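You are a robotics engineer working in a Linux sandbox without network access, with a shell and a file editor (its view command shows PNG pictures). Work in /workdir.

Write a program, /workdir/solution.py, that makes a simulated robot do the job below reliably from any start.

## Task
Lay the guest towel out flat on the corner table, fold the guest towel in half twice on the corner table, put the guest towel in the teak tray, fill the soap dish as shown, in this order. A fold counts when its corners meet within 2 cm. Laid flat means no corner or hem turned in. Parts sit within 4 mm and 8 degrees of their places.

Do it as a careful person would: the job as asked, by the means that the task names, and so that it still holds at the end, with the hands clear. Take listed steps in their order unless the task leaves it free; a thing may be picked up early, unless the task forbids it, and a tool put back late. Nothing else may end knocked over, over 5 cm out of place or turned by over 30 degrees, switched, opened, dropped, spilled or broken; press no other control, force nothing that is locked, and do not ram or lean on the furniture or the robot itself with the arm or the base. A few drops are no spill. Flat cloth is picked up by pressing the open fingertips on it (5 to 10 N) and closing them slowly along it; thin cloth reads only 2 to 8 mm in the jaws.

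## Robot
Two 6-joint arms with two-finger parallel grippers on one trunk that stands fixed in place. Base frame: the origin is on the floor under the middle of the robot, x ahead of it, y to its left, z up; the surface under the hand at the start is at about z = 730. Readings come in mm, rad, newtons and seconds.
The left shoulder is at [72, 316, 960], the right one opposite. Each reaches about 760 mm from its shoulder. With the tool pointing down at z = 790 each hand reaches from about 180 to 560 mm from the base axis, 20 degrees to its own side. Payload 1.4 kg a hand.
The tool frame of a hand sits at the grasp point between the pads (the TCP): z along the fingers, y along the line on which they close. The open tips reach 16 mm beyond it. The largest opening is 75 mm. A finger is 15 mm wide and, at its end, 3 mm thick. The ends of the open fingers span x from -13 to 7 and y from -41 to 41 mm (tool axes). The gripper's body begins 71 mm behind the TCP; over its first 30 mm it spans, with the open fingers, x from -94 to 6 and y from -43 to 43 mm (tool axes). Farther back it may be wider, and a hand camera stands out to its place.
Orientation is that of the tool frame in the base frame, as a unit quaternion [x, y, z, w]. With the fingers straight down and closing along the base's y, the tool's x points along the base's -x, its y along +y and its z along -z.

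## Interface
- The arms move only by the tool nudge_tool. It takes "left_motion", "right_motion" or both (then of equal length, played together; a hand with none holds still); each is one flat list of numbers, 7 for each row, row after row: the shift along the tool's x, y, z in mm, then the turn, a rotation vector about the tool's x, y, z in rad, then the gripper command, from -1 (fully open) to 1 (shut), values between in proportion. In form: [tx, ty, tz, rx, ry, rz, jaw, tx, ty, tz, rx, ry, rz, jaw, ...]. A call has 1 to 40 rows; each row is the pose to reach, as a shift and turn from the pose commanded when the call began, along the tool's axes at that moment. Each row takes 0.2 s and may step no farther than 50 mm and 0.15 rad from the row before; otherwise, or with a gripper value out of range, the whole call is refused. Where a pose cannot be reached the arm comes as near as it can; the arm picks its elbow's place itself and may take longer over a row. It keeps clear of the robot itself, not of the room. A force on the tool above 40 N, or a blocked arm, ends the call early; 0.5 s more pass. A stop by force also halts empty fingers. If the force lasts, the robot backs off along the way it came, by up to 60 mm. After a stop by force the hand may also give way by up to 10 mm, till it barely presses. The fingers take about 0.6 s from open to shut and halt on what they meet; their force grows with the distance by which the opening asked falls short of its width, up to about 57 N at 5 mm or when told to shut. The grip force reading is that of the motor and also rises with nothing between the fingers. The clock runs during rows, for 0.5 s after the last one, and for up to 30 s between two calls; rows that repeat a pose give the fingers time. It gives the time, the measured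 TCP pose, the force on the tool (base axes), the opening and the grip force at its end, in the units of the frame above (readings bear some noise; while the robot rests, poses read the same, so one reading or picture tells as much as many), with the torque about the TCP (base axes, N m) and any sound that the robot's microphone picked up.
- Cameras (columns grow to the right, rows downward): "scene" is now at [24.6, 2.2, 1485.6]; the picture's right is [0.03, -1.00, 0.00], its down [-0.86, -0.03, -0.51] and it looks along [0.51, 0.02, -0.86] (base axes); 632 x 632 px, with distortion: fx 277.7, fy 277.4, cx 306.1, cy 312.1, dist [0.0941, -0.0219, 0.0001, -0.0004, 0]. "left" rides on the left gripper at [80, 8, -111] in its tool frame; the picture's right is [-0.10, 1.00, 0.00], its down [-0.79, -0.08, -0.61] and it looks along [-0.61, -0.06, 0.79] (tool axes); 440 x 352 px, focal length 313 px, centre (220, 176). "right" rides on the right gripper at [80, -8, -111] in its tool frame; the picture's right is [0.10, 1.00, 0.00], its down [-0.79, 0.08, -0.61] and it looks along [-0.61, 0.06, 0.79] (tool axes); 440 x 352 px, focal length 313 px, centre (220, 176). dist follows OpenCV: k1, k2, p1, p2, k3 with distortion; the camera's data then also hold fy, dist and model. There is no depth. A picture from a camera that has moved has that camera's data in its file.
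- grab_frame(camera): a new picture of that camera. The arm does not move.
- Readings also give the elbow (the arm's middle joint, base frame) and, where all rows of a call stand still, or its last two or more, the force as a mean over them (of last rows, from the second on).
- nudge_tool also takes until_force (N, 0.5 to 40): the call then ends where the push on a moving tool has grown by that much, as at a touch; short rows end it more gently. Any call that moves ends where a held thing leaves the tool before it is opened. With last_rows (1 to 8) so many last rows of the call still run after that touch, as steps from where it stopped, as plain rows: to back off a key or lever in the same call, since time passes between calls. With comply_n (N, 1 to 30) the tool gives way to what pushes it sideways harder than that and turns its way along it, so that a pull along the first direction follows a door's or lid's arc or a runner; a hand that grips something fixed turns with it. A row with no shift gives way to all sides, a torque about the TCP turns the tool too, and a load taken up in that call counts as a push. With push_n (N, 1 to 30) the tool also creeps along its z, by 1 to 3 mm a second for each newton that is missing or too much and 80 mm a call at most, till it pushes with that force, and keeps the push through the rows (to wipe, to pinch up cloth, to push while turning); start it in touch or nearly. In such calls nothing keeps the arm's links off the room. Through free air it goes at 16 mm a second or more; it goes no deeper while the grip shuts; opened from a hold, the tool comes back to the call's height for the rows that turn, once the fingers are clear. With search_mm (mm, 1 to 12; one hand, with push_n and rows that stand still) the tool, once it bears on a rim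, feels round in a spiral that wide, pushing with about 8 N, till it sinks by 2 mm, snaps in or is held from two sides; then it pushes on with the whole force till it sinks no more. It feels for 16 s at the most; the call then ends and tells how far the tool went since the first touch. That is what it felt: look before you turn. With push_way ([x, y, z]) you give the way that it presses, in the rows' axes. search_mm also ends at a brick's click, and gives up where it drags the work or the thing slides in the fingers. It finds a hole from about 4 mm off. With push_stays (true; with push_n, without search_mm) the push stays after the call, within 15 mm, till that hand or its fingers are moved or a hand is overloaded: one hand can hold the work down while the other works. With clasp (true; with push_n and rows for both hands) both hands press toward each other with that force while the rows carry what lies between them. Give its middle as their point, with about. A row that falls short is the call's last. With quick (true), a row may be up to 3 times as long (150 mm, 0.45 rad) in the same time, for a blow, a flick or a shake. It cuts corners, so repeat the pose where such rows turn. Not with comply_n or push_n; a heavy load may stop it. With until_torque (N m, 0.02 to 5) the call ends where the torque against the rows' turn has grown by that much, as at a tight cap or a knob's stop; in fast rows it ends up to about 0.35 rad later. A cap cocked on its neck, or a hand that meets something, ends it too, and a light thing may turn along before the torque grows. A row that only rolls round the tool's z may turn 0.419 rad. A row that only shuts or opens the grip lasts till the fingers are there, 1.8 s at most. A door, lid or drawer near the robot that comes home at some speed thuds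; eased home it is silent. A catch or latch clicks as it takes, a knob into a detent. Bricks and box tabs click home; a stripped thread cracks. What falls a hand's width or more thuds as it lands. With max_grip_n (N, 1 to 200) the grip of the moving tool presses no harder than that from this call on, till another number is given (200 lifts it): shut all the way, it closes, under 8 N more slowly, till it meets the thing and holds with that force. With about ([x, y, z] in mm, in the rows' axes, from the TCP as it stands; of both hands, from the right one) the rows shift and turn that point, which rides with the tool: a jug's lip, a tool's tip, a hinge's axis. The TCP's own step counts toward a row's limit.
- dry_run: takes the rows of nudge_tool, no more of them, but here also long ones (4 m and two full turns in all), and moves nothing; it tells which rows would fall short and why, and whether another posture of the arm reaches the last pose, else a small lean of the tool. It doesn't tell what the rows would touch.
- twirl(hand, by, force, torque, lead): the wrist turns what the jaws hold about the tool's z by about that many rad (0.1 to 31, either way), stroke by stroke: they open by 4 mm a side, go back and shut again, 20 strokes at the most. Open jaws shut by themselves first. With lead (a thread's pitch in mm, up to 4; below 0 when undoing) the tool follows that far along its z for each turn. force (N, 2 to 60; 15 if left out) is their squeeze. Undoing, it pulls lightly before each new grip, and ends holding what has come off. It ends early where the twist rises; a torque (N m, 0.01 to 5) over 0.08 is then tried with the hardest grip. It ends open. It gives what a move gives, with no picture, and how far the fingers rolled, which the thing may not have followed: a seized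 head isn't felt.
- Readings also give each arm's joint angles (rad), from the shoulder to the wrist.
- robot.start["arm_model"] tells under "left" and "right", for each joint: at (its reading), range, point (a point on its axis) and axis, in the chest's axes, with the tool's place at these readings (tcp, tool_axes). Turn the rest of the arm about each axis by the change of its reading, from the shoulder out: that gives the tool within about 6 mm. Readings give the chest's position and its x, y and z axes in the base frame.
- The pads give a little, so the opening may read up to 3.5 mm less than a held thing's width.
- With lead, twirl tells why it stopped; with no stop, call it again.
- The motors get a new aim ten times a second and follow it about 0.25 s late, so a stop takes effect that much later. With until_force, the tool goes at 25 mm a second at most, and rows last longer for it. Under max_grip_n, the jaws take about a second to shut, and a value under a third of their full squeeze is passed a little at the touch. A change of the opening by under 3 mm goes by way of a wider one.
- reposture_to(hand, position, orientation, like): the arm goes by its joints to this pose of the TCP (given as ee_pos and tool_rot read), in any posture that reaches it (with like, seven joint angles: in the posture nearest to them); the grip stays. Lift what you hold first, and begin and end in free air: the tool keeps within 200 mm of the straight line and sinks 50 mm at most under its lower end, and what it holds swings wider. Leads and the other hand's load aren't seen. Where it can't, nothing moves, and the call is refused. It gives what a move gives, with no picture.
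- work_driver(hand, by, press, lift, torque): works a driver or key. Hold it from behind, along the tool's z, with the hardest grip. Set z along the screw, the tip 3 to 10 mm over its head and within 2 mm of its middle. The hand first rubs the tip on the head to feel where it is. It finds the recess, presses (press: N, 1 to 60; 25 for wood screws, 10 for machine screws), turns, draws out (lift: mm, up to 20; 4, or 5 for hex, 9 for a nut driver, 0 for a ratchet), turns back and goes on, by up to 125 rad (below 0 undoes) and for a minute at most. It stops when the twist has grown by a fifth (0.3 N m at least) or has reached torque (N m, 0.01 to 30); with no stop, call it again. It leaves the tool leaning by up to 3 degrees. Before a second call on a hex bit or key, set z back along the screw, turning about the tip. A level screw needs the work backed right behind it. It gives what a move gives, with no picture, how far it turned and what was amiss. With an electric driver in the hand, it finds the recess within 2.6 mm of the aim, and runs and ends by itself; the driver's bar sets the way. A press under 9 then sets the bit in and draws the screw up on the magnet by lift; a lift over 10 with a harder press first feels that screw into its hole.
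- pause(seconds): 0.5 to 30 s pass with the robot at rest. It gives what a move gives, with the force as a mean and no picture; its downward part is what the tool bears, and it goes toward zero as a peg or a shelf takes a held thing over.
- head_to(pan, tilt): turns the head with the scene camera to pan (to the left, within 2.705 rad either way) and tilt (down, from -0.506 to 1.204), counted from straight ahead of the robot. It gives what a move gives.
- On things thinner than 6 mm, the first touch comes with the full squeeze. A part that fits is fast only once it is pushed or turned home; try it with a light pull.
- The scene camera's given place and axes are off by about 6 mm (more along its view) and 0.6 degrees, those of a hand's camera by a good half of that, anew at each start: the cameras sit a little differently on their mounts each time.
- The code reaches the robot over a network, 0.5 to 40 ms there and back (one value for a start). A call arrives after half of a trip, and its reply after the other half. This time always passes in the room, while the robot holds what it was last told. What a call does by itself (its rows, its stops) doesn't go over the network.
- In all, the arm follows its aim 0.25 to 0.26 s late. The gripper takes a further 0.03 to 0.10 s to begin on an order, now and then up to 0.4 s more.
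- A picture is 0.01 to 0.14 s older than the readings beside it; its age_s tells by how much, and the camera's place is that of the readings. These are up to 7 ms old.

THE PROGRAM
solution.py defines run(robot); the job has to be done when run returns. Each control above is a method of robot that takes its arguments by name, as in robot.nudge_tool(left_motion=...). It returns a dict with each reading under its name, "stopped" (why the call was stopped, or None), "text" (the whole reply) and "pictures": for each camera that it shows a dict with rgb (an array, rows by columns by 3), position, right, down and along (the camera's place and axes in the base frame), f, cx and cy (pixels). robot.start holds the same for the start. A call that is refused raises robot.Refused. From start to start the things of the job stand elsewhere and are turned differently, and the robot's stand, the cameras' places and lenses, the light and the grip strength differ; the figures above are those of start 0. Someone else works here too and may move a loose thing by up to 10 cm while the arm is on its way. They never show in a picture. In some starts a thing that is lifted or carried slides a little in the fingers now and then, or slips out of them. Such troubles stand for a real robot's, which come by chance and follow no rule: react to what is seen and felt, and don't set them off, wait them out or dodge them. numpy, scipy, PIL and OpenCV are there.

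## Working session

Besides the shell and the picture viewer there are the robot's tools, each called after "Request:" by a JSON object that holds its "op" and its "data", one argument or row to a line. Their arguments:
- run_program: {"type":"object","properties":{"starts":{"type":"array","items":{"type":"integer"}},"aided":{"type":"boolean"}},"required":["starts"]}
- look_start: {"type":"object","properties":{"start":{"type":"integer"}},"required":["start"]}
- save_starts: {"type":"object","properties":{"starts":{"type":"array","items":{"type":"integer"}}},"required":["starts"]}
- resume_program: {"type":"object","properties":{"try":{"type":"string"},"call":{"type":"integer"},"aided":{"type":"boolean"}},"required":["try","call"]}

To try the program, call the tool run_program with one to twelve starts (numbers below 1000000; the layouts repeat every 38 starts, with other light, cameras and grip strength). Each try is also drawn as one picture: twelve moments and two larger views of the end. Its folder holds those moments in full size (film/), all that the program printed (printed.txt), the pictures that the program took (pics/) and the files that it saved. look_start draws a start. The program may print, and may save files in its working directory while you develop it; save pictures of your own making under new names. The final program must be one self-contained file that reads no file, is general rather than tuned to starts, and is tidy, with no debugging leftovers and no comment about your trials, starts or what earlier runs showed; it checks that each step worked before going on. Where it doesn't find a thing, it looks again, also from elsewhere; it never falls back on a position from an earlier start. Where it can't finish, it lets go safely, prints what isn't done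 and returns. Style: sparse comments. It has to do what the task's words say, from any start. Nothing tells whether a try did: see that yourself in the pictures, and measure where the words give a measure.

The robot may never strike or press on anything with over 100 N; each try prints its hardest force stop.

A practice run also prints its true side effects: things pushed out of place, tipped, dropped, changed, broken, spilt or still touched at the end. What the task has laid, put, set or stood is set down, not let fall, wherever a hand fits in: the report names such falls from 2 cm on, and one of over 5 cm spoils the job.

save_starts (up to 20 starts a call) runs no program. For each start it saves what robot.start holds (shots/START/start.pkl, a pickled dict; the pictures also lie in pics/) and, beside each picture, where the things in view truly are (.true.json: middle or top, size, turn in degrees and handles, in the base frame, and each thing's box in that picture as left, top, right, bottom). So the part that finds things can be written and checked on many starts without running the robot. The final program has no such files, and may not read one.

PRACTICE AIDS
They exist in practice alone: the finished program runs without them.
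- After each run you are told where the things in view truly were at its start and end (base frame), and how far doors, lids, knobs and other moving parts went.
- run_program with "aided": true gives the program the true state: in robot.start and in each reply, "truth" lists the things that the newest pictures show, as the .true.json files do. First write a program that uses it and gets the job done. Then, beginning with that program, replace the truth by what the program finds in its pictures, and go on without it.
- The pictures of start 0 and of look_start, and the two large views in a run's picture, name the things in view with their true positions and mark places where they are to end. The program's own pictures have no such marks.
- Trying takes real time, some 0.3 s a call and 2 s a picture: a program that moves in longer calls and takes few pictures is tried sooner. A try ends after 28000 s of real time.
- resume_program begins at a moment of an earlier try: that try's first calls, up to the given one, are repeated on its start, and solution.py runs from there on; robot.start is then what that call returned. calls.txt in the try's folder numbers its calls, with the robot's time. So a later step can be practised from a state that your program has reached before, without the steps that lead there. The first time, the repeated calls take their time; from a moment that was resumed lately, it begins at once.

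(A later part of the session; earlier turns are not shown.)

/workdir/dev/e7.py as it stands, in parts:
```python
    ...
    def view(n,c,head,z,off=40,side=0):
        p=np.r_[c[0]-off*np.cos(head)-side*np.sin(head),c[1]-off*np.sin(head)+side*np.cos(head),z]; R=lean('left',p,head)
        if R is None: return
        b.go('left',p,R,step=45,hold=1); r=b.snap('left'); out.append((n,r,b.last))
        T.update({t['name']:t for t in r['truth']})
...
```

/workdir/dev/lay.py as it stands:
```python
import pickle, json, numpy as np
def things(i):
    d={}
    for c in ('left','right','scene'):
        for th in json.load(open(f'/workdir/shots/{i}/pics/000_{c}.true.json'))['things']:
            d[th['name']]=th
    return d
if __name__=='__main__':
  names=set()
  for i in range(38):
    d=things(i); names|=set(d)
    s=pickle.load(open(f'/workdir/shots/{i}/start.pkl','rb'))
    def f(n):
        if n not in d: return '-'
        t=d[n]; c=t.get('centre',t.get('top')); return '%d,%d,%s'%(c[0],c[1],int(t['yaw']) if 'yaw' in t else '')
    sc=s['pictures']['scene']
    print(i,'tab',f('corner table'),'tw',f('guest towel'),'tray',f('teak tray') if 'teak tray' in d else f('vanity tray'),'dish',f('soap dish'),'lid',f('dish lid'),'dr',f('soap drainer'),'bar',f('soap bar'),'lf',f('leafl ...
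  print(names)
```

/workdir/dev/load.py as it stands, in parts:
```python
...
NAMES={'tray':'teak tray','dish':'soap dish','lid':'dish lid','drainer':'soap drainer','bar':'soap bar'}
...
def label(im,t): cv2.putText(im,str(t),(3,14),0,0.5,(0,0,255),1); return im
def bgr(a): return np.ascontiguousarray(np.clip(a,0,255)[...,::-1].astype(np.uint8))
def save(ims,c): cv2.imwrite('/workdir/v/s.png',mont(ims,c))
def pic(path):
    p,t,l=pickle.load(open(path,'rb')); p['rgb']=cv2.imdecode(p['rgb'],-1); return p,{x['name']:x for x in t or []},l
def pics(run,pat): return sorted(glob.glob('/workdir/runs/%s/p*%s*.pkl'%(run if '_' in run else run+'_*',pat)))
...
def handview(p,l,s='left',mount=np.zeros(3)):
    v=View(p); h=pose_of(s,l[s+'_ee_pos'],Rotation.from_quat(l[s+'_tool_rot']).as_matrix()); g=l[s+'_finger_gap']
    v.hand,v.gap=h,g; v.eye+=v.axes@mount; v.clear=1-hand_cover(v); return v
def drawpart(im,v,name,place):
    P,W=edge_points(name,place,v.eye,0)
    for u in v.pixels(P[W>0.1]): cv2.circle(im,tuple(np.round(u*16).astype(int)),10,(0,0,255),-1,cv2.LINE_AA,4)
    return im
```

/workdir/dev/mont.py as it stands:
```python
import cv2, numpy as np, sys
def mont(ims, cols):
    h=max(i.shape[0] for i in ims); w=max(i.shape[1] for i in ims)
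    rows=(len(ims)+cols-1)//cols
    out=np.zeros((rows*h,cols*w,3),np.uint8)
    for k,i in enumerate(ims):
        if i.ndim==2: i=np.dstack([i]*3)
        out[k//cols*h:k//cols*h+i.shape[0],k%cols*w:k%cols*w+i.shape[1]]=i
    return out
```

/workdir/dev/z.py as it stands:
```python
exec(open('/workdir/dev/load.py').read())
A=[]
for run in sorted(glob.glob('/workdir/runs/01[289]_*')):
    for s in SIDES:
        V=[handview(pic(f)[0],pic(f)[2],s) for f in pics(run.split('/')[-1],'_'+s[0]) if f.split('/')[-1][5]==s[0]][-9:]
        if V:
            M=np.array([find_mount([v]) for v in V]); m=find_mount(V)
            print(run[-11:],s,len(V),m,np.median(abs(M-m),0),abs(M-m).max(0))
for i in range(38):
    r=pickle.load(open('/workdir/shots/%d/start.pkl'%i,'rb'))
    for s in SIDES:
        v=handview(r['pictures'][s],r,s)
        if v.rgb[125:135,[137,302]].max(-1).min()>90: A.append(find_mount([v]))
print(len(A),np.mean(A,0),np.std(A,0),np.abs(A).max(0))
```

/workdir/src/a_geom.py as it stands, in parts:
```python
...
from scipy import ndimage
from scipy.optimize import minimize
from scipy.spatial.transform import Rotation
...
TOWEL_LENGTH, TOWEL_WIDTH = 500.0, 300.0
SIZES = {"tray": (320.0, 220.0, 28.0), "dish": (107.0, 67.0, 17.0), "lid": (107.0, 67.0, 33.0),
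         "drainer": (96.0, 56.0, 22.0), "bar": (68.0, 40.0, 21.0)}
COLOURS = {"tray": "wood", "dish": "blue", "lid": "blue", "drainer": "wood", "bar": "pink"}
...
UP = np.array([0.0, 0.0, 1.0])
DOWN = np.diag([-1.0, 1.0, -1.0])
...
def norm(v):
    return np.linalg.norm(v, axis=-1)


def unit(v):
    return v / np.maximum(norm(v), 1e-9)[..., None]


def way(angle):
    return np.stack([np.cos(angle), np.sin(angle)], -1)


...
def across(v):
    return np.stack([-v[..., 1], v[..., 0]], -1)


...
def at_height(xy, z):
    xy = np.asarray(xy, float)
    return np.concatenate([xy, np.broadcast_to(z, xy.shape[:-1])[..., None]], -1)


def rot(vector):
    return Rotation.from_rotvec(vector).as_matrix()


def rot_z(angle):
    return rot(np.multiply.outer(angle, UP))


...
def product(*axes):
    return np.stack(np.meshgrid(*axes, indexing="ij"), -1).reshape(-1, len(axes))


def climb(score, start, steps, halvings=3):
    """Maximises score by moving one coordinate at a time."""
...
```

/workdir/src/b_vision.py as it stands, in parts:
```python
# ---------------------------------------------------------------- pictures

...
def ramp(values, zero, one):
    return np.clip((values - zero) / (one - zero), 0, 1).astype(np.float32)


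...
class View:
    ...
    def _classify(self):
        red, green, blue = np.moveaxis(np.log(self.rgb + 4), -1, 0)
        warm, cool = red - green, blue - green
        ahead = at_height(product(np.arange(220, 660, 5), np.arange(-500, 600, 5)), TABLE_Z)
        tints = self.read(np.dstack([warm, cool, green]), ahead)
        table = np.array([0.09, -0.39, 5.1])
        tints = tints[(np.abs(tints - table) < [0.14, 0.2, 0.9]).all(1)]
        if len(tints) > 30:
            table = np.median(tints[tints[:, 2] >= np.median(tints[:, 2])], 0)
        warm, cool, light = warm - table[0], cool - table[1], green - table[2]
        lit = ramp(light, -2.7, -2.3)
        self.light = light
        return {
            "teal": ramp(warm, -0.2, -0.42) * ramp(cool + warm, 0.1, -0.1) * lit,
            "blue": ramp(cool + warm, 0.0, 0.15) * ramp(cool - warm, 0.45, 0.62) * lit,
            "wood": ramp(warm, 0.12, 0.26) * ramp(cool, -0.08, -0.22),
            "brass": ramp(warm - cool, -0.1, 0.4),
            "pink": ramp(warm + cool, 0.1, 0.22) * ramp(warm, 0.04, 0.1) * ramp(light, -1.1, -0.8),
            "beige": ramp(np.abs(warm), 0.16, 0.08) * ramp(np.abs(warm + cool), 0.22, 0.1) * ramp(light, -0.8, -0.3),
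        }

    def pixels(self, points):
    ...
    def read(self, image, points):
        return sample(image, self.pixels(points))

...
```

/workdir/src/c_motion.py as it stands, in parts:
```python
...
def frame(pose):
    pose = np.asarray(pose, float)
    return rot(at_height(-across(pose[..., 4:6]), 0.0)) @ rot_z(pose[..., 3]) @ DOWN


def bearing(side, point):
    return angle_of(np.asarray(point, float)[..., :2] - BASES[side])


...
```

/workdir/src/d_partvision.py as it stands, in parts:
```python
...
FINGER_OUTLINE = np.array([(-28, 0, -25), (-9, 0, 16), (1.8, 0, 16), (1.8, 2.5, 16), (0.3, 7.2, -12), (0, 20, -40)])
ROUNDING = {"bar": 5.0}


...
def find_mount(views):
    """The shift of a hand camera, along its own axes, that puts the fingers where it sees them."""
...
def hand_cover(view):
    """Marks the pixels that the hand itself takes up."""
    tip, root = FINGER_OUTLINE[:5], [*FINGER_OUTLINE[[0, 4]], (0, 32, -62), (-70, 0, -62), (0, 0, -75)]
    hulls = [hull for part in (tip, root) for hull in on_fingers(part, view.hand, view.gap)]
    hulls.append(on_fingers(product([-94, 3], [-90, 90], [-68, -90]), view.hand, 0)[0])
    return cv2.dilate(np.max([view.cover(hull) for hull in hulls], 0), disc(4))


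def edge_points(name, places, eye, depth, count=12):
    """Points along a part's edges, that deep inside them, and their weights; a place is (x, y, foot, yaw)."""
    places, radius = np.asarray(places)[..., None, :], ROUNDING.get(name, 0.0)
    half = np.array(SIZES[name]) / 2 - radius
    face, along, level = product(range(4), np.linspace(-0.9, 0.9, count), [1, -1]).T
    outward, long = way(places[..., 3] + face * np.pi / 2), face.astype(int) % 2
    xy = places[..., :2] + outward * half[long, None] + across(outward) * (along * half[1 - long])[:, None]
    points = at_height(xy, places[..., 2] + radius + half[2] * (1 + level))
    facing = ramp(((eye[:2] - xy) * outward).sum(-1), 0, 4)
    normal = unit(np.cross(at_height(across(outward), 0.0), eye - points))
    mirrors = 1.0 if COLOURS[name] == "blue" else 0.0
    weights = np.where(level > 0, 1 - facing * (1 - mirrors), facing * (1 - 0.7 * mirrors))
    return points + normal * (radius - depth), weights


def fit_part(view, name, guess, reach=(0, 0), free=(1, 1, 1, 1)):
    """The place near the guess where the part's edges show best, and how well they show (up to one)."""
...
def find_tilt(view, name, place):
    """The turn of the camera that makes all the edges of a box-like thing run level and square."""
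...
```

```bash
cd /workdir; sed -i 's/^FINGER_OUTLINE = .*/FINGER_OUTLINE = np.array([(-25, 0.7, -25), (-5.5, 0.7, 16), (5.2, 0.7, 16), (5.2, 3.2, 16), (3.7, 8, -12), (3.5, 21, -40)])/; s/(0, 32, -62), (-70, 0, -62), (0, 0, -75)/(4, 33, -62), (-70, 0, -62), (4, 0, -75)/; s/\[-94, 3\]/[-94, 6]/' src/d_partvision.py; cd dev; python3 z.py | cut -c1-45 | paste - - ; cat > t_part.py <<'E'
exec(open('/workdir/dev/load.py').read())
ims=[]
for st in (3,18,33,8,27,13):
    run='019_start%d'%st; F=pics(run,'_l'); F=[f for f in F if f.split('/')[-1][5]=='l']
    m=find_mount([handview(pic(f)[0],pic(f)[2]) for f in F[:6]]); print(st,m)
    for k,f in enumerate(F):
        if k<17 and k not in (0,1,3,5,7,13): continue
        n='dish' if k<17 else f[:-4].split('_')[-1]
        p,T,l=pic(f); d=T.get(NAMES[n]) or true_things(st)[NAMES[n]]; v=handview(p,l,'left',m); g=np.r_[d['centre'][:2],730,np.radians(d['yaw'])]
        t0=time.time(); pl,val=fit_part(v,n,g+[9,-7,0,.05],(36,.18)); t1=time.time(); tl=find_tilt(v,n,pl); t2=time.time()
        R=rot(tl*[1,1,0]); v.eye=v.hand[:3]+R@(v.eye-v.hand[:3]); v.axes=R@v.axes
        if n!='bar': pl2,val2=fit_part(v,n,pl,(12,.06))
        else: v=handview(p,l,'left',m); pl2,val2=pl,val
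        print('  ',n,'%.2f %.2f'%(val,val2),(pl2-g)*[1,1,1,57.3],'tilt',np.degrees(tl))
        if k in (0,17,18,19) and st in (18,8,27): 
            im=drawpart(bgr(p['rgb']),v,n,pl2); im[v.clear<.5]//=2; im[v.clear<.5,0]+=70; ims.append(im)
print(t1-t0,t2-t1); save(ims,4)
E
python3 t_part.py
```

```text
012_start17 left 2 [-2.6  1.9 -3. ] [0.4 0.6 	012_start17 right 1 [0.4 1.9 3. ] [0. 0. 0.] 
/012_start2 left 2 [-1.5  0.3  2. ] [0.3 0.1 	/012_start2 right 1 [-3.4  0.8 -1.8] [0. 0. 0
012_start24 left 2 [ 1.1 -0.6 -0.8] [0.5 1.1 	012_start24 right 1 [-1.2  0.5  2.8] [0. 0. 0
012_start25 left 2 [-0.6  0.6  7.5] [0.1 0.3 	012_start25 right 1 [-0.1  0.1  3. ] [0. 0. 0
012_start35 left 2 [ 1.  -3.9 10.8] [0.2 1.  	012_start35 right 1 [ 1.9  4.6 -4. ] [0. 0. 0
/012_start9 left 2 [-1.3  2.9 -2.8] [0.3 0.3 	/012_start9 right 1 [1.5 0.  4. ] [0. 0. 0.] 
/018_start2 left 6 [-0.8 -1.6  2. ] [0.1 0.7 	/018_start2 right 9 [-3.1 -0.5  0.8] [0.2 0.6
019_start13 left 9 [-3.6 -0.9 -3. ] [0.2 0.4 	019_start18 left 9 [ 2.5  1.6 -9.2] [0.1 0.1 
019_start27 left 9 [ 3.1  0.2 -7.5] [0.9 0.9 	/019_start3 left 9 [ 0.9 -1.9 -0.8] [0.4 0.3 
019_start33 left 9 [2.1 3.5 0.5] [0.2 0.4 0.2	/019_start8 left 9 [-0.8  3.8  1.2] [0.2 1.3 
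21 [-0.3 -0.2  0. ] [2.1 1.6 3.6] [5.2 3.3 9.	
3 [ 1.1 -1.7 -0.2]
   dish 0.76 0.71 [ -0.9 -13.9   0.5  -1.7] tilt [-3.3  0.3  0.9]
   dish 0.78 0.72 [ -2.8 -13.6   5.5  -2.1] tilt [-2.4  1.9  1.5]
   dish 0.77 0.72 [  2.8 -12.1  -0.9   0. ] tilt [-2.9 -2.2 -0. ]
   dish 0.81 0.83 [ 1.   2.3 -2.9 -0.7] tilt [ 5.4 -1.8 -0.4]
   dish 0.65 0.74 [ 1.8 -2.6 -2.3 -0.7] tilt [ 2.5 -1.9 -0.4]
   dish 0.78 0.71 [ -3.4 -14.8   2.8  -2.3] tilt [-3.7  2.4  1.8]
   drainer 0.63 0.63 [ 3.5 -0.1 -3.  -1.1] tilt [ 1.5 -5.   1.2]
   bar 0.73 0.73 [ 3.4 -5.7 -1.8 -0.4] tilt [-9.1 12.1 -2.7]
   lid 0.39 0.35 [  5.5  -4.9 -12.3  -1. ] tilt [ 0.3 -4.3  0.9]
18 [ 2.7  1.4 -9. ]
   dish 0.58 0.56 [ 3.5  3.9  0.  -2.7] tilt [ 1.1 -0.6  0.1]
   dish 0.44 0.51 [ 4.6  2.5  0.5 -2.3] tilt [-1.2 -0.7 -0.3]
   dish 0.42 0.43 [ 3.7 -4.6 -1.4 -2.9] tilt [ 0.2 -0.6  0.2]
   dish 0.47 0.44 [ 2.2 -2.5  2.5 -2.3] tilt [-1.7 -0.4  0.2]
   dish 0.53 0.53 [ 4.6 -5.6  0.5 -3. ] tilt [-2.3 -0.4  0.1]
   dish 0.48 0.47 [ 4.4 -2.3 -0.5 -2. ] tilt [-1.4 -0.4  0.1]
   drainer 0.73 0.74 [ 2.3  2.9  0.9 -2.9] tilt [ 1.6 -2.2  0.1]
   lid 0.68 0.68 [ 0.6  2.6 -4.5 -2.6] tilt [ 0.3 -1.4  0.1]
33 [2.1 3.5 0.5]
   dish 0.49 0.46 [ 1.5 -5.   0.5 -1.3] tilt [ 0.8  3.  -0.3]
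   dish 0.50 0.55 [-0.3 -0.7 -0.4 -1. ] tilt [ 2.5  4.1 -0.7]
   dish 0.49 0.46 [  1.3 -10.3   3.1  -1.1] tilt [-3.9  2.9 -0.3]
   dish 0.39 0.42 [ 0.3 -1.2  5.7 -1. ] tilt [-0.5  4.1 -1.2]
   dish 0.49 0.50 [  2.8 -15.6  -2.8  -2.1] tilt [-3.   1.7  0.9]
   dish 0.48 0.49 [ 0.8 -2.6  0.4 -1.1] tilt [ 1.   3.7 -0.6]
   drainer 0.48 0.76 [ 3.2 36.2 -0.5 -5.2] tilt [0.4 3.  0.2]
   bar 0.64 0.64 [ -0.4 -10.2   0.   -2. ] tilt [ 4.6  1.5 -0.4]
   lid 0.35 0.37 [34.7  0.4  1.1  0.9] tilt [-2.3 -2.6 -1.2]
8 [-0.6  3.3  3.2]
   dish 0.47 0.48 [ 0.3 -4.5 -7.2  0.6] tilt [-0.5 -0.8  0.1]
   dish 0.39 0.40 [ 2.7 -3.5 -7.9  1. ] tilt [-0.9 -3.5  0.4]
   dish 0.44 0.40 [-5.6 -6.5  0.   0.9] tilt [-5.3  4.9 -1.4]
   dish 0.41 0.36 [ 1.2 -0.7  5.6  0.9] tilt [-2.  -1.1 -0. ]
   dish 0.53 0.54 [  0.4 -10.   -3.8   0.4] tilt [-3.1 -1.1  0.8]
   dish 0.46 0.42 [-3.7  0.9 -1.2  0.7] tilt [ 1.4  2.9 -0.2]
   drainer 0.64 0.63 [ 1.2 -6.2 -3.   1. ] tilt [-1.4 -0.9  0.2]
   bar 0.70 0.70 [ 2.1  3.5 -1.3  0.7] tilt [-2.4  2.2 -0.1]
   lid 0.75 0.75 [-0.7 10.2 -7.9  0.4] tilt [2.8 0.3 0.1]
27 [ 3.9  1.2 -7.2]
   dish 0.73 0.79 [ 1.3 -1.6 -3.7  1. ] tilt [-0.7 -3.4 -0.2]
   dish 0.79 0.81 [ 0.7 -1.5 -2.3  0.9] tilt [-0.1 -3.  -0. ]
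   dish 0.66 0.72 [ 1.7  1.2 -3.1  1.1] tilt [-0.7 -3.6 -0.7]
   dish 0.75 0.80 [ 1.3  2.1 -3.4  0.9] tilt [ 1.  -3.  -0.5]
   dish 0.67 0.74 [ 0.2  0.1 -4.6  0.9] tilt [-0.9 -3.  -0.4]
   dish 0.76 0.79 [ 0.3  0.  -3.6  0.9] tilt [-0.5 -2.9 -0.3]
   drainer 0.60 0.49 [-0.4  6.6  4.8  0.4] tilt [-2.5 -2.6  0.4]
   bar 0.66 0.66 [-2.4  0.5 -1.8  1.7] tilt [-4.3 -7.4  0.7]
   lid 0.67 0.68 [ 2.3 -1.7 -7.4  0.7] tilt [-1.4 -3.6 -0.4]
13 [-3.6 -0.9 -3. ]
   dish 0.69 0.79 [ 4.7  1.  -0.5  3.9] tilt [ 4.5 -2.3  0.4]
   dish 0.75 0.80 [ 4.1 -1.8  0.1  3.9] tilt [ 4.  -2.2 -0.2]
   dish 0.67 0.74 [5.4 3.6 0.2 3.9] tilt [ 4.5 -2.6  1. ]
   dish 0.75 0.81 [ 6.8  3.2 -0.5  4. ] tilt [ 5.5 -1.5  0.2]
   dish 0.58 0.74 [ 1.9  0.4 -0.7  3.9] tilt [ 3.9 -2.9 -0.3]
   dish 0.70 0.78 [ 4.7  2.5 -0.9  4.2] tilt [ 4.2 -2.5 -0.6]
   drainer 0.54 0.65 [ 7.4 -5.2 -2.5  3.4] tilt [ 3.6 -6.   1.2]
   bar 0.69 0.69 [-0.3 -1.4 -3.6  4. ] tilt [ 3.2 -5.3  0.2]
   lid 0.43 0.46 [ -0.    1.2 -11.3   4. ] tilt [ 2.8 -4.2  0.7]
0.2665278911590576 1.0785102844238281
```

View /workdir/v/s.png

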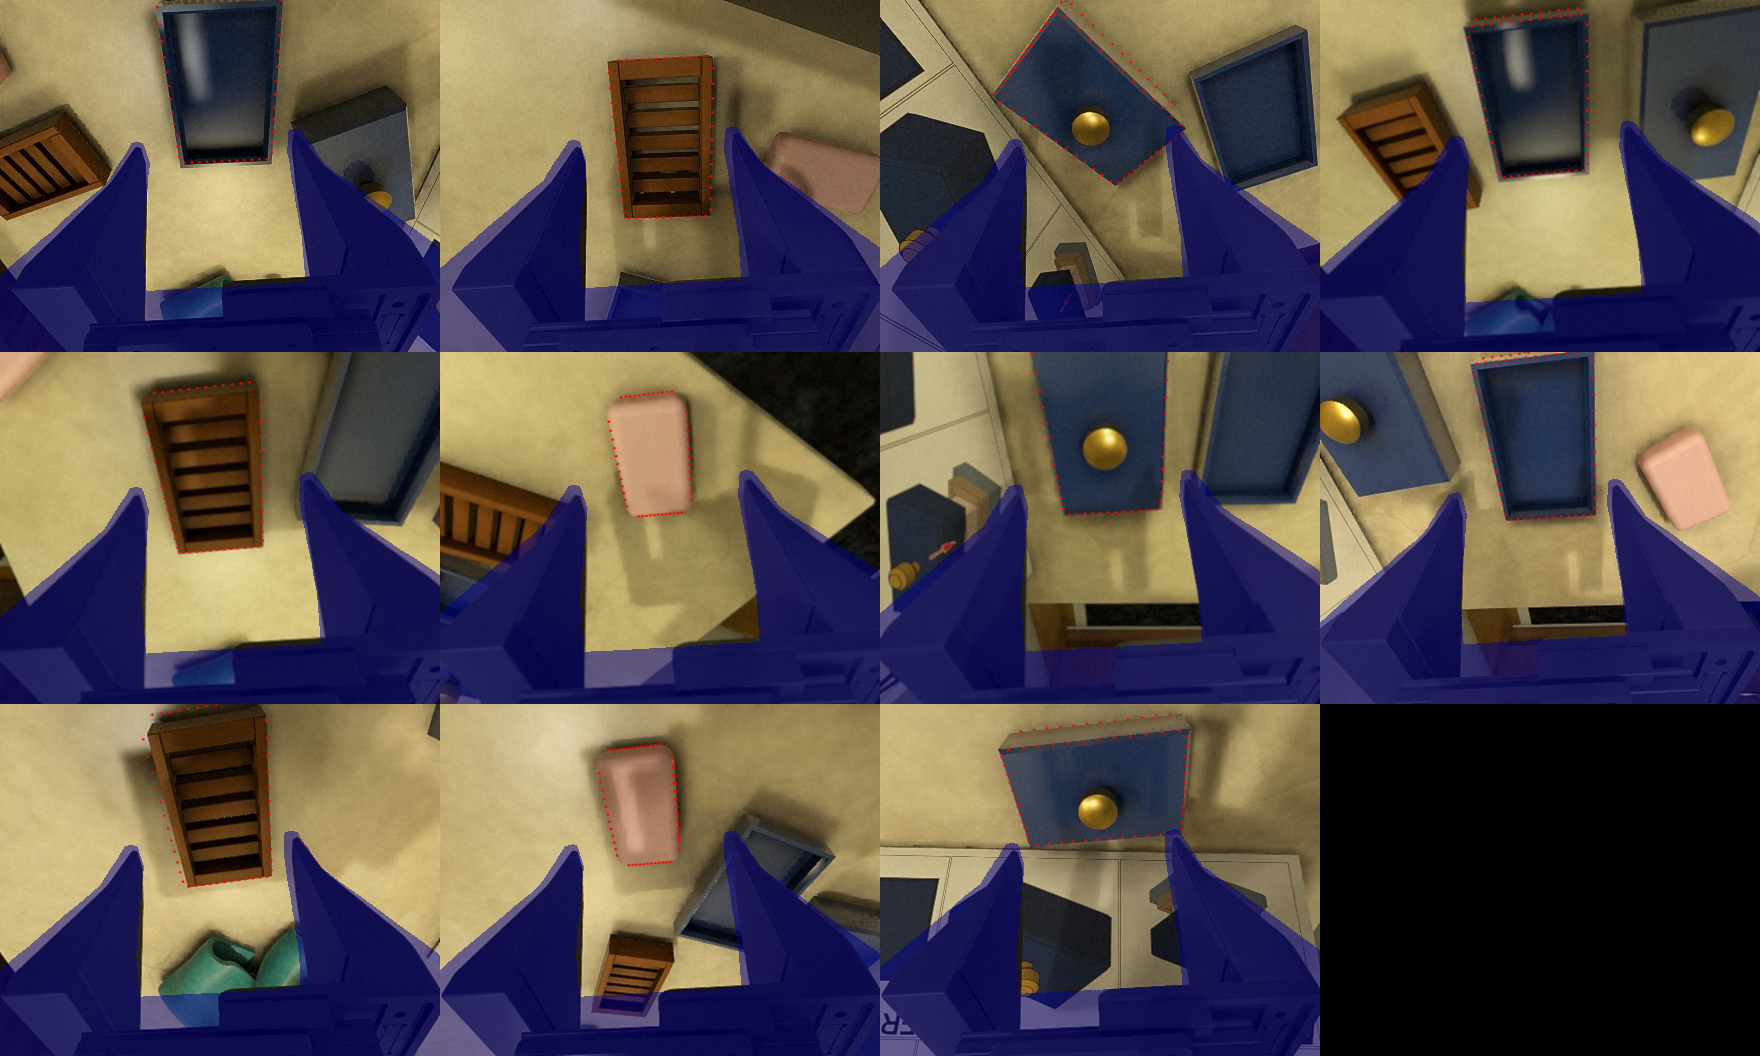

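```bash
cd /workdir; python3 - <<'E'
s=open('src/d_partvision.py').read()
a=s.index('def edge_points')
s=s[:a]+'''def edge_points(name, places, eye, count=12):
    """Points along a part's edges, their inward ways and their weights; a place is (x, y, foot, yaw)."""
    places, radius = np.asarray(places)[..., None, :], ROUNDING.get(name, 0.0)
    half = np.array(SIZES[name]) / 2 - radius
    face, level, along = product(range(4), [1, -1], np.linspace(-0.9, 0.9, count)).T
    outward, long = way(places[..., 3] + face * np.pi / 2), face.astype(int) % 2
    xy = places[..., :2] + outward * half[long, None] + across(outward) * (along * half[1 - long])[:, None]
    points = at_height(xy, places[..., 2] + radius + half[2] * (1 + level))
    facing = ramp(((eye[:2] - xy) * outward).sum(-1), 0, 4)
    normal = unit(np.cross(at_height(across(outward), 0.0), eye - points))
    glazed = COLOURS[name] == "blue"
    weights = np.where(level > 0, 1 - facing * (not glazed), facing * (0.4 if glazed else 1))
    return points + normal * radius, -normal, weights


def step_across(view, layers, points, inward):
    """The change of the layers across edge points, and whether those are in clear sight."""
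    inner, outer = view.read(layers, points + inward), view.read(layers, points - inward)
    clear = inner[..., -1] * outer[..., -1] > 0.99
    return (inner - outer)[..., :-1] * clear[..., None], clear


def fit_part(view, name, guess, reach=(0, 0), free=(1, 1, 1, 1)):
    """The place near the guess where the part's edges show best, and how well they show (up to one)."""
    tint = np.dstack([view.tints[COLOURS[name]], view.clear])
    plain = np.dstack([view.rgb / 255, view.clear])

    def score(places, depth, layers=tint, count=12):
        points, inward, weights = edge_points(name, places, view.eye, count)
        step, clear = step_across(view, layers, points, depth * inward)
        shown = step[..., 0] if layers is tint else np.sqrt(norm(step) + 0.01)
        return (shown * weights).sum(-1) / ((weights * clear).sum(-1) + 0.3 * count)

    offsets = np.arange(-reach[0], reach[0] + 1, 3.0)
    trials = product(offsets, offsets, [0], np.arange(-reach[1], reach[1] + 0.01, 0.06)) + guess
    start = trials[score(trials, 4, count=4).argmax()]
    sight = np.append(unit(start[:3] + UP * SIZES[name][2] - view.eye), 0)

    def place_of(change):
        return start + change * free * [1, 1, 0, 1] + (change * free)[..., 2:3] * sight

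    trials = product(*[np.arange(-4.5, 5, 1.5)] * 2, np.arange(-15, 16, 5), np.arange(-0.06, 0.07, 0.03))
    change = trials[score(place_of(trials), 1.5, count=6).argmax()]
    change, value = climb(lambda change: score(place_of(change), 1.2), change, [0.6, 0.6, 2, 0.012], 2)
    change, _ = climb(lambda change: score(place_of(change), 0.5, plain), change, [0.2, 0.2, 0.6, 0.004], 1)
    return place_of(change), value


def find_tilt(view, name, place):
    """The lean that the hand has beyond its reading, by where a box's edges converge; None if they are not square."""
    layers, count = np.dstack([view.rgb, view.clear]), 30
    points, inward, weights = (np.reshape(item, (4, 2, count, -1)) for item in edge_points(name, place, view.eye, count))
    pixel = norm(place[:3] - view.eye) / view.focal[0]
    planes = []
    for face in range(4):
        edge = face, weights[face].mean(1).argmax()

        def line(ends):
            return points[edge] + pixel * inward[edge] * np.linspace(ends[..., :1], ends[..., 1:], count, axis=-2)

        def score(ends):
            return norm(np.tanh(step_across(view, layers, line(ends), pixel * inward[edge])[0] / 80).sum(-2))

        trials = product(*[np.arange(-6, 6.1, 0.5)] * 2)
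        rays = line(climb(score, trials[score(trials).argmax()], [0.25, 0.25])[0]) - view.eye
        planes.append(np.cross(rays[0], rays[-1]))
    first, second = unit(np.cross(planes[:2], planes[2:]))
    normal = np.cross(first, second)
    return normal[:2] / normal[2] if abs(first @ second) < 0.012 else None


'''
open('src/d_partvision.py','w').write(s)
s=open('src/b_vision.py').read()
s=s.replace("""        self.light = light
""","""        self.light = light
        self.tints = {
            "blue": 0.6 * ramp(cool - warm, 0.05, 0.35) + 0.4 * ramp(cool - warm, 0.35, 1.0),
            "wood": ramp(warm, 0.05, 0.4),
            "pink": ramp(warm + cool, 0.03, 0.25) * ramp(warm, -0.04, 0.02),
        }
""")
open('src/b_vision.py','w').write(s)
s=open('dev/load.py').read()
s=s.replace("P,W=edge_points(name,place,v.eye,0)","P,_,W=edge_points(name,place,v.eye)")
s+='''def retilt(v,t):
    h=v.hand+np.r_[0,0,0,0,t]; R=frame(h)@frame(v.hand).T; v.eye=h[:3]+R@(v.eye-h[:3]); v.axes=R@v.axes; v.hand=h
'''
open('dev/load.py','w').write(s)
E
cd dev; cat > t_part.py <<'E'
exec(open('/workdir/dev/load.py').read())
ims=[]
def data(st):
    o=[]
    for f in glob.glob('/workdir/runs/011_start%d/data.pkl'%st):
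        D,T=pickle.load(open(f,'rb')); o+=[({v:k for k,v in NAMES.items()}[n],g['pictures']['left'],l,T[n]) for n,g,l in D if n!='scene']
    for k,f in enumerate(f for f in pics('019_start%d'%st,'_l') if f.split('/')[-1][5]=='l'):
        n='dish' if k<17 else f[:-4].split('_')[-1]; p,T,l=pic(f)
        if k in (5,7) or k>16: o.append((n,p,l,T.get(NAMES[n]) or true_things(st)[NAMES[n]]))
    return o
for st in (0,3,6,18,22,31,33,8,27,13):
    D=data(st); m=find_mount([handview(p,l) for n,p,l,d in D[:6]]); V=[handview(p,l,'left',m) for n,p,l,d in D]; G=[np.r_[d['centre'][:2],730,np.radians(d['yaw'])] for n,p,l,d in D]
    TL=[]; o=''
    for v,g,(n,p,l,d) in zip(V,G,D):
        if n=='bar': continue
        pl,val=fit_part(v,n,g+[9,-7,0,.05],(36,.18)); t=find_tilt(v,n,pl)
        if t is not None: t=rot_z(-bearing('left',v.hand))[:2,:2]@t; TL.append(t)
        o+=' '+n[:2]+('-' if t is None else str(np.degrees(t)))
    t=np.median(TL,0); print(st,np.degrees(t),o.replace('  ',' ')); o=''
    for v,g,(n,p,l,d) in zip(V,G,D):
        retilt(v,rot_z(bearing('left',v.hand))[:2,:2]@t); pl,val=fit_part(v,n,g+[9,-7,0,.05],(36,.18))
        o+=' %s%.1f%s'%(n[:2],val,(pl-g)*[1,1,1,57.3])
        if val<.45: ims.append(label(drawpart(bgr(p['rgb']),v,n,pl),st))
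    print('   ',o.replace('  ',' '))
save(ims[:8],4)
E
python3 t_part.py
```

```text
0 [ 0.1 -0.4]  dr[ 0.4 -0.8] li[-0.8 0.3] di[ 0.1 -0.3] di- di[-0.6 -0.5] di- di[ 0.1 -0.5] di- di[ 0. -0.4] di[ 0.5 -0.2] di[ 0.6 -0.3]
     dr0.7[ 1.7 2.7 -3.6 -1.6] ba0.8[ 0.9 -1.6 -2.5 -2.6] li0.6[ 2.5 -0.2 -3.8 -1.3] di0.7[-0.1 -0.2 1.9 -1.9] di0.6[-0.8 -0.9 1.3 -1.9] di0.7[ 0.5 -0.5 1.4 -1.7] di0.6[ 2.3 -2.2 0.8 -1.9] di0.6[ 0.2 -0.8 0.9 -1.8] di0.6[-0.4 -0.9 1.9 -1.5] di0.6[-0.2 -1.9 0.7 -2.1] di0.5[-1.2 -1.  0.5 -2. ] di0.6[-0.6 -2.1 0.8 -1.9]
3 [3.4 1.1]  dr- li- di[4.8 0.3] di- di[3.7 0.4] di[3.3 1.1] di[3.8 0.8] di[1.3 0.6] di[3.4 0.4] di[3.4 1.4] di[3.5 1.7] di[2.3 2.8] di[2.8 1.9] dr- li[3.2 3.7]
     dr0.6[ 15.4 -3.4 -17.7 -0.5] ba0.9[ 6.2 -4.2 -2.2 -0.2] li0.5[ 2.6 -1. -5.6 -0.8] di0.6[ 2.1 -3.8 -0.3 -0.9] di0.6[ 2.1 -4.4 -0.7 -0.8] di0.6[ 1.9 -2.9 0. -0.9] di0.6[ 2.7 -3.4 -0.8 -0.9] di0.6[ 2.3 -4.1 -1.3 -0.9] di0.5[ 2. -4.4 0.1 -0.8] di0.5[ 2.2 -3.5 -3.8 -0.8] di0.5[ 1.8 -1.7 -4.8 -0.7] di0.6[ 2.3 -2.5 -5.4 -0.7] di0.8[ 3.3 -3.4 0. -0.6] di0.7[ 4.3 -4.2 -0.9 -1. ] dr0.8[-0.6 -0.6 -1.8 -0.9] ba0.9[ 4. -4.3 -1.7 -1. ] li0.5[ 1.7 0.6 -7.5 -0.9]
6 [-1.7 -0.8]  dr[-1.7 -0.8] li- di- di- di[-4.4 -0.7] di[-2.6 0.8] di- di- di- di[-1.7 -1.1] di- di[-1.4 -1.8]
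     dr0.8[ 5.1 -0.8 -2.2 -2.6] ba0.9[14. -4.7 8.5 -3. ] li0.4[ 8.6 2.1 1.8 -2.2] di0.6[ 2.9 3.6 3.8 -2.2] di0.6[ 1.4 4.1 2.3 -2.9] di0.6[ 2.6 2.4 4.4 -2.5] di0.6[ 4.4 1.  2.1 -2.1] di0.6[ 2.2 2.3 2.7 -2.5] di0.5[ 2.4 3.  3.8 -2.3] di0.6[ 3.8 -0.  2.1 -2.5] di0.5[ 2.  2.6 3.7 -2.2] di0.6[ 3.4 0.2 4. -2.5] di0.4[ 0.5 3.4 3.9 -2.3]
18 [0.9 0.5]  dr[0.9 1. ] li[1.2 0. ] di[ 1.2 -0.6] di- di[0.9 0.6] di[0.5 0.6] di[1.1 0.1] di- di[0.8 0.5] di- di- di- di- di[-1.1 1.5] dr[-0.1 1.5] li[ 0.8 -0.3]
     dr0.8[ 1.2 -3.4 1. -2.8] ba0.8[ 3.4 -1.7 -0.4 -2.5] li0.5[ 3. -0.6 -3.1 -3. ] di0.6[ 1.2 -1.5 1.8 -2.8] di0.6[ 0.3 -0.5 0.8 -2.9] di0.6[ 1.6 -1.6 1.4 -2.7] di0.6[ 3.3 -1.9 2. -2.7] di0.6[ 1.3 -1.5 1.6 -2.6] di0.5[ 1.1 -2.5 2. -2.8] di0.6[ 2.2 -0.8 0.2 -2.8] di0.5[ 0.5 -0.7 0.1 -2.8] di0.6[ 0.6 -2.8 0. -2.8] di0.4[-0.6 -0. -1.1 -2.7] di0.6[ 1.3 -0.9 0.3 -2.5] di0.7[ 3.7 -2.1 2.5 -2.7] dr0.9[ 1.4 -0.6 -0.4 -2.4] li0.7[ 1.3 0.7 -3.7 -2.9]
22 [-2.7 -2.1]  dr- li- di- di[-3.1 -1.6] di- di[-3.3 -2.4] di[-0.9 -2.3] di[-2.4 -2. ] di[-2.4 -0.9] di- di- di[-3.5 -2.6]
     dr0.7[ 3.2 1.6 -6.5 -1.4] ba0.8[ 1.  4.7 -4.4 -1.8] li0.4[13. -2.1 0.7 -0.9] di0.6[ 1.  1. -0.3 -1.5] di0.6[ 0.  1.3 0.9 -1.8] di0.6[ 1.6 1.4 0.3 -1.4] di0.6[ 2.5 0.2 -0.1 -1.5] di0.6[ 1.3 0.5 0.2 -1.5] di0.6[ 0.3 1.3 0.7 -1.5] di0.5[ 1.4 -0.4 1.9 -1.7] di0.5[ 0.1 0.6 4.6 -1.6] di0.5[ 0.4 -0.3 3.8 -1.7] di0.4[-1.3 2.6 2.9 -1.7]
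31 [-2.1  1.4]  dr- li[-3.2 1.1] di[-2.1 1.4] di[-2.  3.2] di[-1.4 1.4] di[-2.2 1. ] di[-1.1 2. ] di- di[-2.4 1.6] di- di- di[-2.4 1.5]
     dr0.7[-1.4 -7.2 -2.5 1.1] ba0.7[-4.8 -9.4 2.6 0.2] li0.5[-1.8 -7.2 6.8 0.6] di0.6[-2.3 -5.8 3.9 0.9] di0.6[-1.1 -5.4 2.9 0.6] di0.6[-3.2 -6.3 3.6 0.7] di0.6[-4. -6.9 4.6 0.8] di0.6[-2.5 -6.7 4.3 0.5] di0.6[-3.1 -6.2 4.5 0.5] di0.6[-1.3 -6.6 1.7 0.9] di0.5[-2.8 -8.6 2.6 0.8] di0.5[ -3.8 -10.3  2.3  0.6] di0.5[-1.3 -6.7 3.2 0.6]
33 [-3.6  1.2]  dr- li- di[-2.4 1.4] di[-2.9 1.1] di[-2.8 1.4] di[-3.6 1.3] di[-4.4 1.2] di[-4.8 0.9] di[-3.4 1.5] di[-4.2 1.2] di- di[-3.6 1.5] di- di- dr[-3.2 -0.2] li[-6.  0.5]
     dr0.7[ 2.4 1.3 -4.2 -1. ] ba0.9[-2.8 -9.7 -1.1 -1.9] li0.4[21.  1. 10.7 -1.4] di0.7[-4.5 -0.1 -2.4 -1.3] di0.7[-0.6 0.3 0.5 -1.4] di0.7[-0.4 -2.3 0.5 -1.3] di0.7[-0.1 -2.1 1.3 -1.3] di0.7[-0.3 -1.6 1.2 -1.3] di0.6[-0.8 -2.5 1.2 -1.2] di0.6[ 0.5 -3.5 0.7 -1.6] di0.5[-0.2 -3.  3.8 -1.6] di0.6[ 0.1 -4.9 2.6 -1.4] di0.5[-0.6 -1.7 3.5 -1.3] di0.5[ 0.5 -1.3 3.6 -1.4] di0.6[ 0.2 -6.9 2.3 -1.4] dr0.6[-1.6 29.2 0.4 -5.3] ba0.8[-2.5 -8.3 -0.2 -1.6] li0.4[50.2 9.3 -6.3 -1.3]
8 [0.4 0.3]  di[ 0.7 -0.3] di[0.4 0.3] dr- li[-0.3 1.1]
     di0.5[0.4 0.8 0.5 1. ] di0.6[-0.7 -1.5 -0.1 0.7] dr0.7[ 0.5 -3.4 -3.  1.2] ba0.9[ 2.2 3.5 -2.6 0.3] li0.8[ 0.3 3.4 -5.4 1.2]
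27 [ 2.4 -0.3]  di[2.2 1. ] di[ 2.8 -0.3] dr- li[ 2.4 -0.7]
     di0.8[ 1.3 -1.4 -0.9 1. ] di0.7[ 0.1 -1.3 -1.6 0.7] dr0.7[-0.1 3.6 -1.8 0.6] ba0.9[-1.4 1.2 -1.3 1.1] li0.7[-0.7 -1.2 -6.5 0.5]
13 [3.9 3. ]  di- di[3.4 3.5] dr- li[4.5 2.6]
     di0.9[8.4 1. 2.1 4.3] di0.7[2.5 0.4 0.5 3.9] dr0.8[ 1.4 -3.6 -3.6 4.1] ba0.9[ 3.5 1.8 -3.4 4.1] li0.6[-1.8 4.5 -7.7 3.9]
```

```bash
cd /workdir; python3 - <<'E'
s=open('src/d_partvision.py').read()
a=s.index('def edge_points')
s=s[:a]+'''def edge_points(name, places, eye, count):
    """Points along a part's edges, their inward ways and their weights; a place is the pose of its foot."""
    places, radius = np.asarray(places), ROUNDING.get(name, 0.0)
    half = np.array(SIZES[name]) / 2 - radius
    face, level, along = product(range(4), [1, -1], np.linspace(-0.9, 0.9, count)).T
    outward, axes = way(face * np.pi / 2), np.swapaxes(frame(places) @ DOWN, -1, -2)
    local = at_height((outward + across(outward) * along[:, None]) * half[:2], radius + half[2] * (1 + level))
    points = places[..., None, :3] + local @ axes
    facing = ramp(((eye - points) * (at_height(outward, 0.0) @ axes)).sum(-1), 0, 4)
    normal = unit(np.cross(at_height(across(outward), 0.0) @ axes, eye - points))
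    glazed = COLOURS[name] == "blue"
    weights = np.where(level > 0, 1 - facing * (not glazed), facing * (0.3 if glazed else 1))
    return points + normal * radius, -normal, weights


def step_across(view, image, points, inward):
    """The change of an image across edge points, and whether those are in clear sight."""
    clear = view.read(view.clear, points + inward) * view.read(view.clear, points - inward) > 0.99
    return view.read(image, points + inward) - view.read(image, points - inward), clear


def fit_part(view, name, guess, doubt):
    """The place where the part's edges show best, and how well (up to one); doubt is in (xy, z, yaw, lean)."""
    tint, doubt = view.tints[COLOURS[name]], np.repeat(doubt, [2, 1, 1, 2])

    def score(places, depth, count):
        points, inward, weights = edge_points(name, places, view.eye, count)
        step, clear = step_across(view, tint, points, depth * inward)
        return (step * weights * clear).sum(-1) / ((weights * clear).sum(-1) + 0.3 * count)

    place, size = np.array(guess, float), max(SIZES[name][0] / 150, 1)
    for steps, limits, depth in (([3, 3, 99, 0.06], doubt, 4), ([1.5, 1.5, 4, 0.03], np.minimum(doubt[:4], [9, 9, 16, 0.06]), 1.5)):
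        spans = [np.arange(-(limit // step), limit // step + 1) * step for step, limit in zip(steps, limits)]
        trials = product(*spans, [0], [0]) + place
        place = trials[score(trials, depth * size, 5).argmax()]
    pixel = norm(place[:3] - view.eye) / view.focal[0]
    for image, reach in ((tint, 7), (tint, 4), (view.rgb / 255, 2), (view.rgb / 255, 2)):
        points, inward, weights = edge_points(name, place, view.eye, 20)
        depths = pixel * np.linspace(-reach, reach, 41)[:, None]
        step, clear = step_across(view, image, points + depths[..., None] * inward, pixel * inward)
        step = ndimage.gaussian_filter1d(step if image is tint else norm(step), 10 / reach, axis=0, mode="nearest")
        best = step.argmax(0)
        weights = weights * clear.all(0) * (best % 40 > 0) * ramp(step.max(0), 0.03, 0.15)
        edges = points + depths[best] * inward

        def misses(trial):
            moved, normal, _ = edge_points(name, trial, view.eye, 20)
            miss = ((moved - edges) * normal).sum(1) / (0.2 * reach * pixel)
            return np.append(weights * np.sign(miss) * np.sqrt(np.log1p(miss ** 2)), (trial - guess) / doubt)

        place = least_squares(misses, place, x_scale=[1, 1, 1, 0.02, 0.02, 0.02], ftol=1e-4).x
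    return place, score(place, 1.2 * size, 12)


'''
open('src/d_partvision.py','w').write(s)
E
sed -i 's/from scipy.optimize import minimize/from scipy.optimize import least_squares/; s/"lid": (107.0, 67.0, 33.0)/"lid": (107.0, 67.0, 29.0)/' src/a_geom.py
cd dev; sed -i 's/edge_points(name,place,v.eye)/edge_points(name,place,v.eye,12)/' load.py; python3 - <<'E'
s=open('t_part.py').read()
a=s.index('for st in (0,3')
s=s[:a]+'''def f1(a): return '['+' '.join('%.1f'%x for x in a)+']'
for st in (0,3,6,18,22,31,33,8,27,13):
    D=data(st); m=find_mount([handview(p,l) for n,p,l,d in D[:6]]); V=[handview(p,l,'left',m) for n,p,l,d in D]; G=[np.r_[d['centre'][:2],730,np.radians(d['yaw']),0,0] for n,p,l,d in D]
    o=''
    for v,g,(n,p,l,d) in zip(V,G,D):
        t0=time.time(); pl,val=fit_part(v,n,g+[9,-7,0,.05,0,0],(36,16,.18,.08)); t0=time.time()-t0
        t=-rot_z(-bearing('left',v.hand))[:2,:2]@pl[4:]
        o+=' %s%.1f%sz%.0f'%(n[:2],val,f1(np.degrees(t)),pl[2]-730)
        if val<.45: ims.append(label(drawpart(bgr(p['rgb']),v,n,pl),st))
    print(st,o)
print(t0); save(ims[:8],4)
'''
open('t_part.py','w').write(s)
E
python3 t_part.py
```

```text
0  dr0.7[0.3 -0.5]z-4 ba0.7[-5.8 2.2]z-2 li0.6[-1.3 0.7]z-0 di0.7[0.3 -0.3]z1 di0.6[0.4 -0.3]z1 di0.7[0.2 -0.3]z1 di0.6[0.2 -0.2]z1 di0.7[0.4 -0.4]z1 di0.6[0.4 -0.5]z1 di0.6[0.3 -0.4]z0 di0.5[0.5 -0.5]z1 di0.6[0.5 -0.5]z1
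3  dr0.6[6.7 -1.2]z-16 ba0.7[1.0 3.5]z-7 li0.5[1.1 -0.0]z-6 di0.6[3.7 0.7]z-2 di0.6[3.7 0.6]z0 di0.6[3.6 0.7]z-2 di0.6[3.6 0.8]z-4 di0.6[3.7 0.7]z-2 di0.5[3.9 0.5]z-2 di0.6[3.7 0.2]z-2 di0.5[3.5 1.0]z-3 di0.6[3.9 0.5]z-4 di0.8[2.9 2.0]z3 di0.7[2.6 1.4]z-1 dr0.7[3.1 1.3]z-3 ba0.9[3.5 -1.4]z-0 li0.5[2.7 3.2]z-6
6  dr0.8[1.9 -3.0]z0 ba0.8[-4.1 2.5]z7 li0.5[-3.2 -1.6]z6 di0.6[-2.5 -0.8]z4 di0.6[-2.7 -1.2]z2 di0.6[-2.6 -0.6]z4 di0.6[-2.6 -0.9]z4 di0.6[-2.4 -0.9]z3 di0.5[-2.5 -1.0]z4 di0.6[-2.5 -0.5]z2 di0.5[-3.0 -0.6]z4 di0.6[-2.6 -0.8]z4 di0.4[-2.4 -0.8]z3
18  dr0.7[1.1 0.1]z0 ba0.8[-0.4 0.6]z-2 li0.5[0.5 1.3]z-0 di0.6[1.0 0.5]z1 di0.6[1.0 0.3]z-0 di0.6[0.9 0.6]z1 di0.6[1.0 0.5]z1 di0.6[0.8 0.6]z1 di0.5[0.9 0.5]z0 di0.6[1.0 0.0]z0 di0.5[0.9 -0.2]z1 di0.6[0.8 -0.3]z1 di0.4[2.0 -2.5]z0 di0.6[0.9 -0.2]z1 di0.7[0.9 -0.4]z3 dr0.9[0.0 -1.2]z-1 li0.7[0.3 0.1]z0
22  dr0.7[-2.1 -2.1]z-4 ba0.6[-3.3 8.2]z-0 li0.5[-6.3 -3.3]z7 di0.6[-1.8 -1.9]z3 di0.6[-2.0 -1.8]z0 di0.6[-2.1 -1.9]z3 di0.6[-2.1 -1.9]z4 di0.6[-1.9 -1.9]z2 di0.5[-1.7 -2.0]z3 di0.6[-2.7 -2.0]z1 di0.5[-2.9 -1.7]z2 di0.5[-3.1 -1.7]z2 di0.4[-2.7 -1.5]z1
31  dr0.7[3.0 2.1]z1 ba0.7[0.6 3.2]z5 li0.5[-2.9 1.0]z12 di0.6[-2.0 1.3]z5 di0.6[-2.2 1.5]z6 di0.6[-1.9 1.3]z4 di0.6[-2.2 1.4]z3 di0.6[-2.3 1.6]z5 di0.6[-2.1 1.6]z5 di0.6[-2.1 1.3]z4 di0.5[-2.9 0.9]z5 di0.6[-2.9 1.3]z4 di0.4[-1.2 0.9]z7
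33  dr0.7[-2.9 0.7]z-1 ba0.9[-2.0 1.1]z3 li0.4[-1.1 3.0]z15 di0.7[-2.3 1.3]z1 di0.7[-3.1 1.1]z4 di0.7[-3.0 1.4]z4 di0.7[-3.1 1.3]z3 di0.7[-3.1 1.4]z4 di0.6[-3.0 1.3]z5 di0.6[-3.5 1.4]z3 di0.5[-4.0 1.7]z5 di0.6[-3.8 1.5]z3 di0.5[-3.5 1.3]z5 di0.5[-3.7 1.5]z3 di0.6[-3.7 1.6]z2 dr0.9[-3.1 0.5]z-0 ba0.8[-4.3 2.2]z-0 li0.4[-0.7 -0.1]z6
8  di0.5[-0.1 0.6]z1 di0.6[-0.1 0.2]z-0 dr0.7[1.0 -0.8]z-2 ba0.8[0.5 2.0]z-2 li0.8[-0.3 1.5]z-2
27  di0.8[3.1 0.3]z-1 di0.7[3.0 -0.4]z-1 dr0.7[3.5 -1.7]z-1 ba0.9[3.7 -1.2]z-0 li0.7[1.6 -2.2]z-2
13  di0.8[3.1 3.4]z4 di0.7[3.3 3.5]z-1 dr0.7[3.7 2.2]z-3 ba0.8[7.3 2.9]z-4 li0.6[5.1 2.5]z-3
0.361987829208374
```

```bash
cd /workdir; python3 - <<'E'
s=open('src/d_partvision.py').read()
s=s.replace('''    glazed = COLOURS[name] == "blue"
    weights = np.where(level > 0, 1 - facing * (not glazed), facing * (0.3 if glazed else 1))
''','''    weights = np.where(level > 0, 1 - facing * MATTNESS[COLOURS[name]], facing * MATTNESS[COLOURS[name]])
''').replace('ROUNDING = {"bar": 5.0}','ROUNDING = {"bar": 5.0}\nMATTNESS = {"blue": 0.2, "wood": 0.5, "pink": 1.0}')
open('src/d_partvision.py','w').write(s)
s=open('dev/t_part.py').read()
s=s.replace("        t0=time.time(); pl","        if n in ('dish','bar'): continue\n        t0=time.time(); pl").replace("if val<.45: ims.append(label(drawpart(bgr(p['rgb']),v,n,pl),st))","if st in (3,6,22,31,33):\n            u=v.pixels(pl[:3]+[0,0,15]); ims.append(label(cv2.resize(cv2.getRectSubPix(drawpart(bgr(p['rgb']),v,n,pl),(220,190),tuple(u)),None,fx=1.4,fy=1.4,interpolation=cv2.INTER_CUBIC),st))").replace("save(ims[:8],4)","save(ims,5)")
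open('dev/z.py','w').write(s)
E
cd dev; sed -i 's/astype(int)),10,(0,0,255)/astype(int)),5,(0,0,255)/' load.py; python3 z.py
```

```text
0  dr0.7[0.0 -2.1]z-3 li0.6[-1.3 0.7]z-0
3  dr0.6[3.4 1.5]z-6 li0.5[1.0 0.0]z-6 dr0.8[3.5 1.2]z-4 li0.5[2.6 3.2]z-6
6  dr0.7[-0.6 -1.8]z-0 li0.5[-3.0 -1.8]z6
18  dr0.7[2.3 -0.4]z0 li0.5[0.4 1.3]z-0 dr0.9[-0.0 -1.2]z-1 li0.7[0.3 0.3]z0
22  dr0.6[-3.3 -2.2]z-4 li0.4[-2.0 -1.4]z6
31  dr0.6[-0.2 1.4]z1 li0.5[-2.8 1.0]z12
33  dr0.7[-2.9 -1.2]z-0 li0.4[-3.5 2.0]z16 dr0.9[-3.1 0.5]z-0 li0.4[-0.1 -0.1]z6
8  dr0.6[0.6 -0.0]z-2 li0.8[-0.3 1.5]z-2
27  dr0.7[3.1 -1.1]z-1 li0.7[1.6 -2.2]z-2
13  dr0.8[4.1 1.7]z-3 li0.6[5.2 2.6]z-3
0.32556986808776855
```

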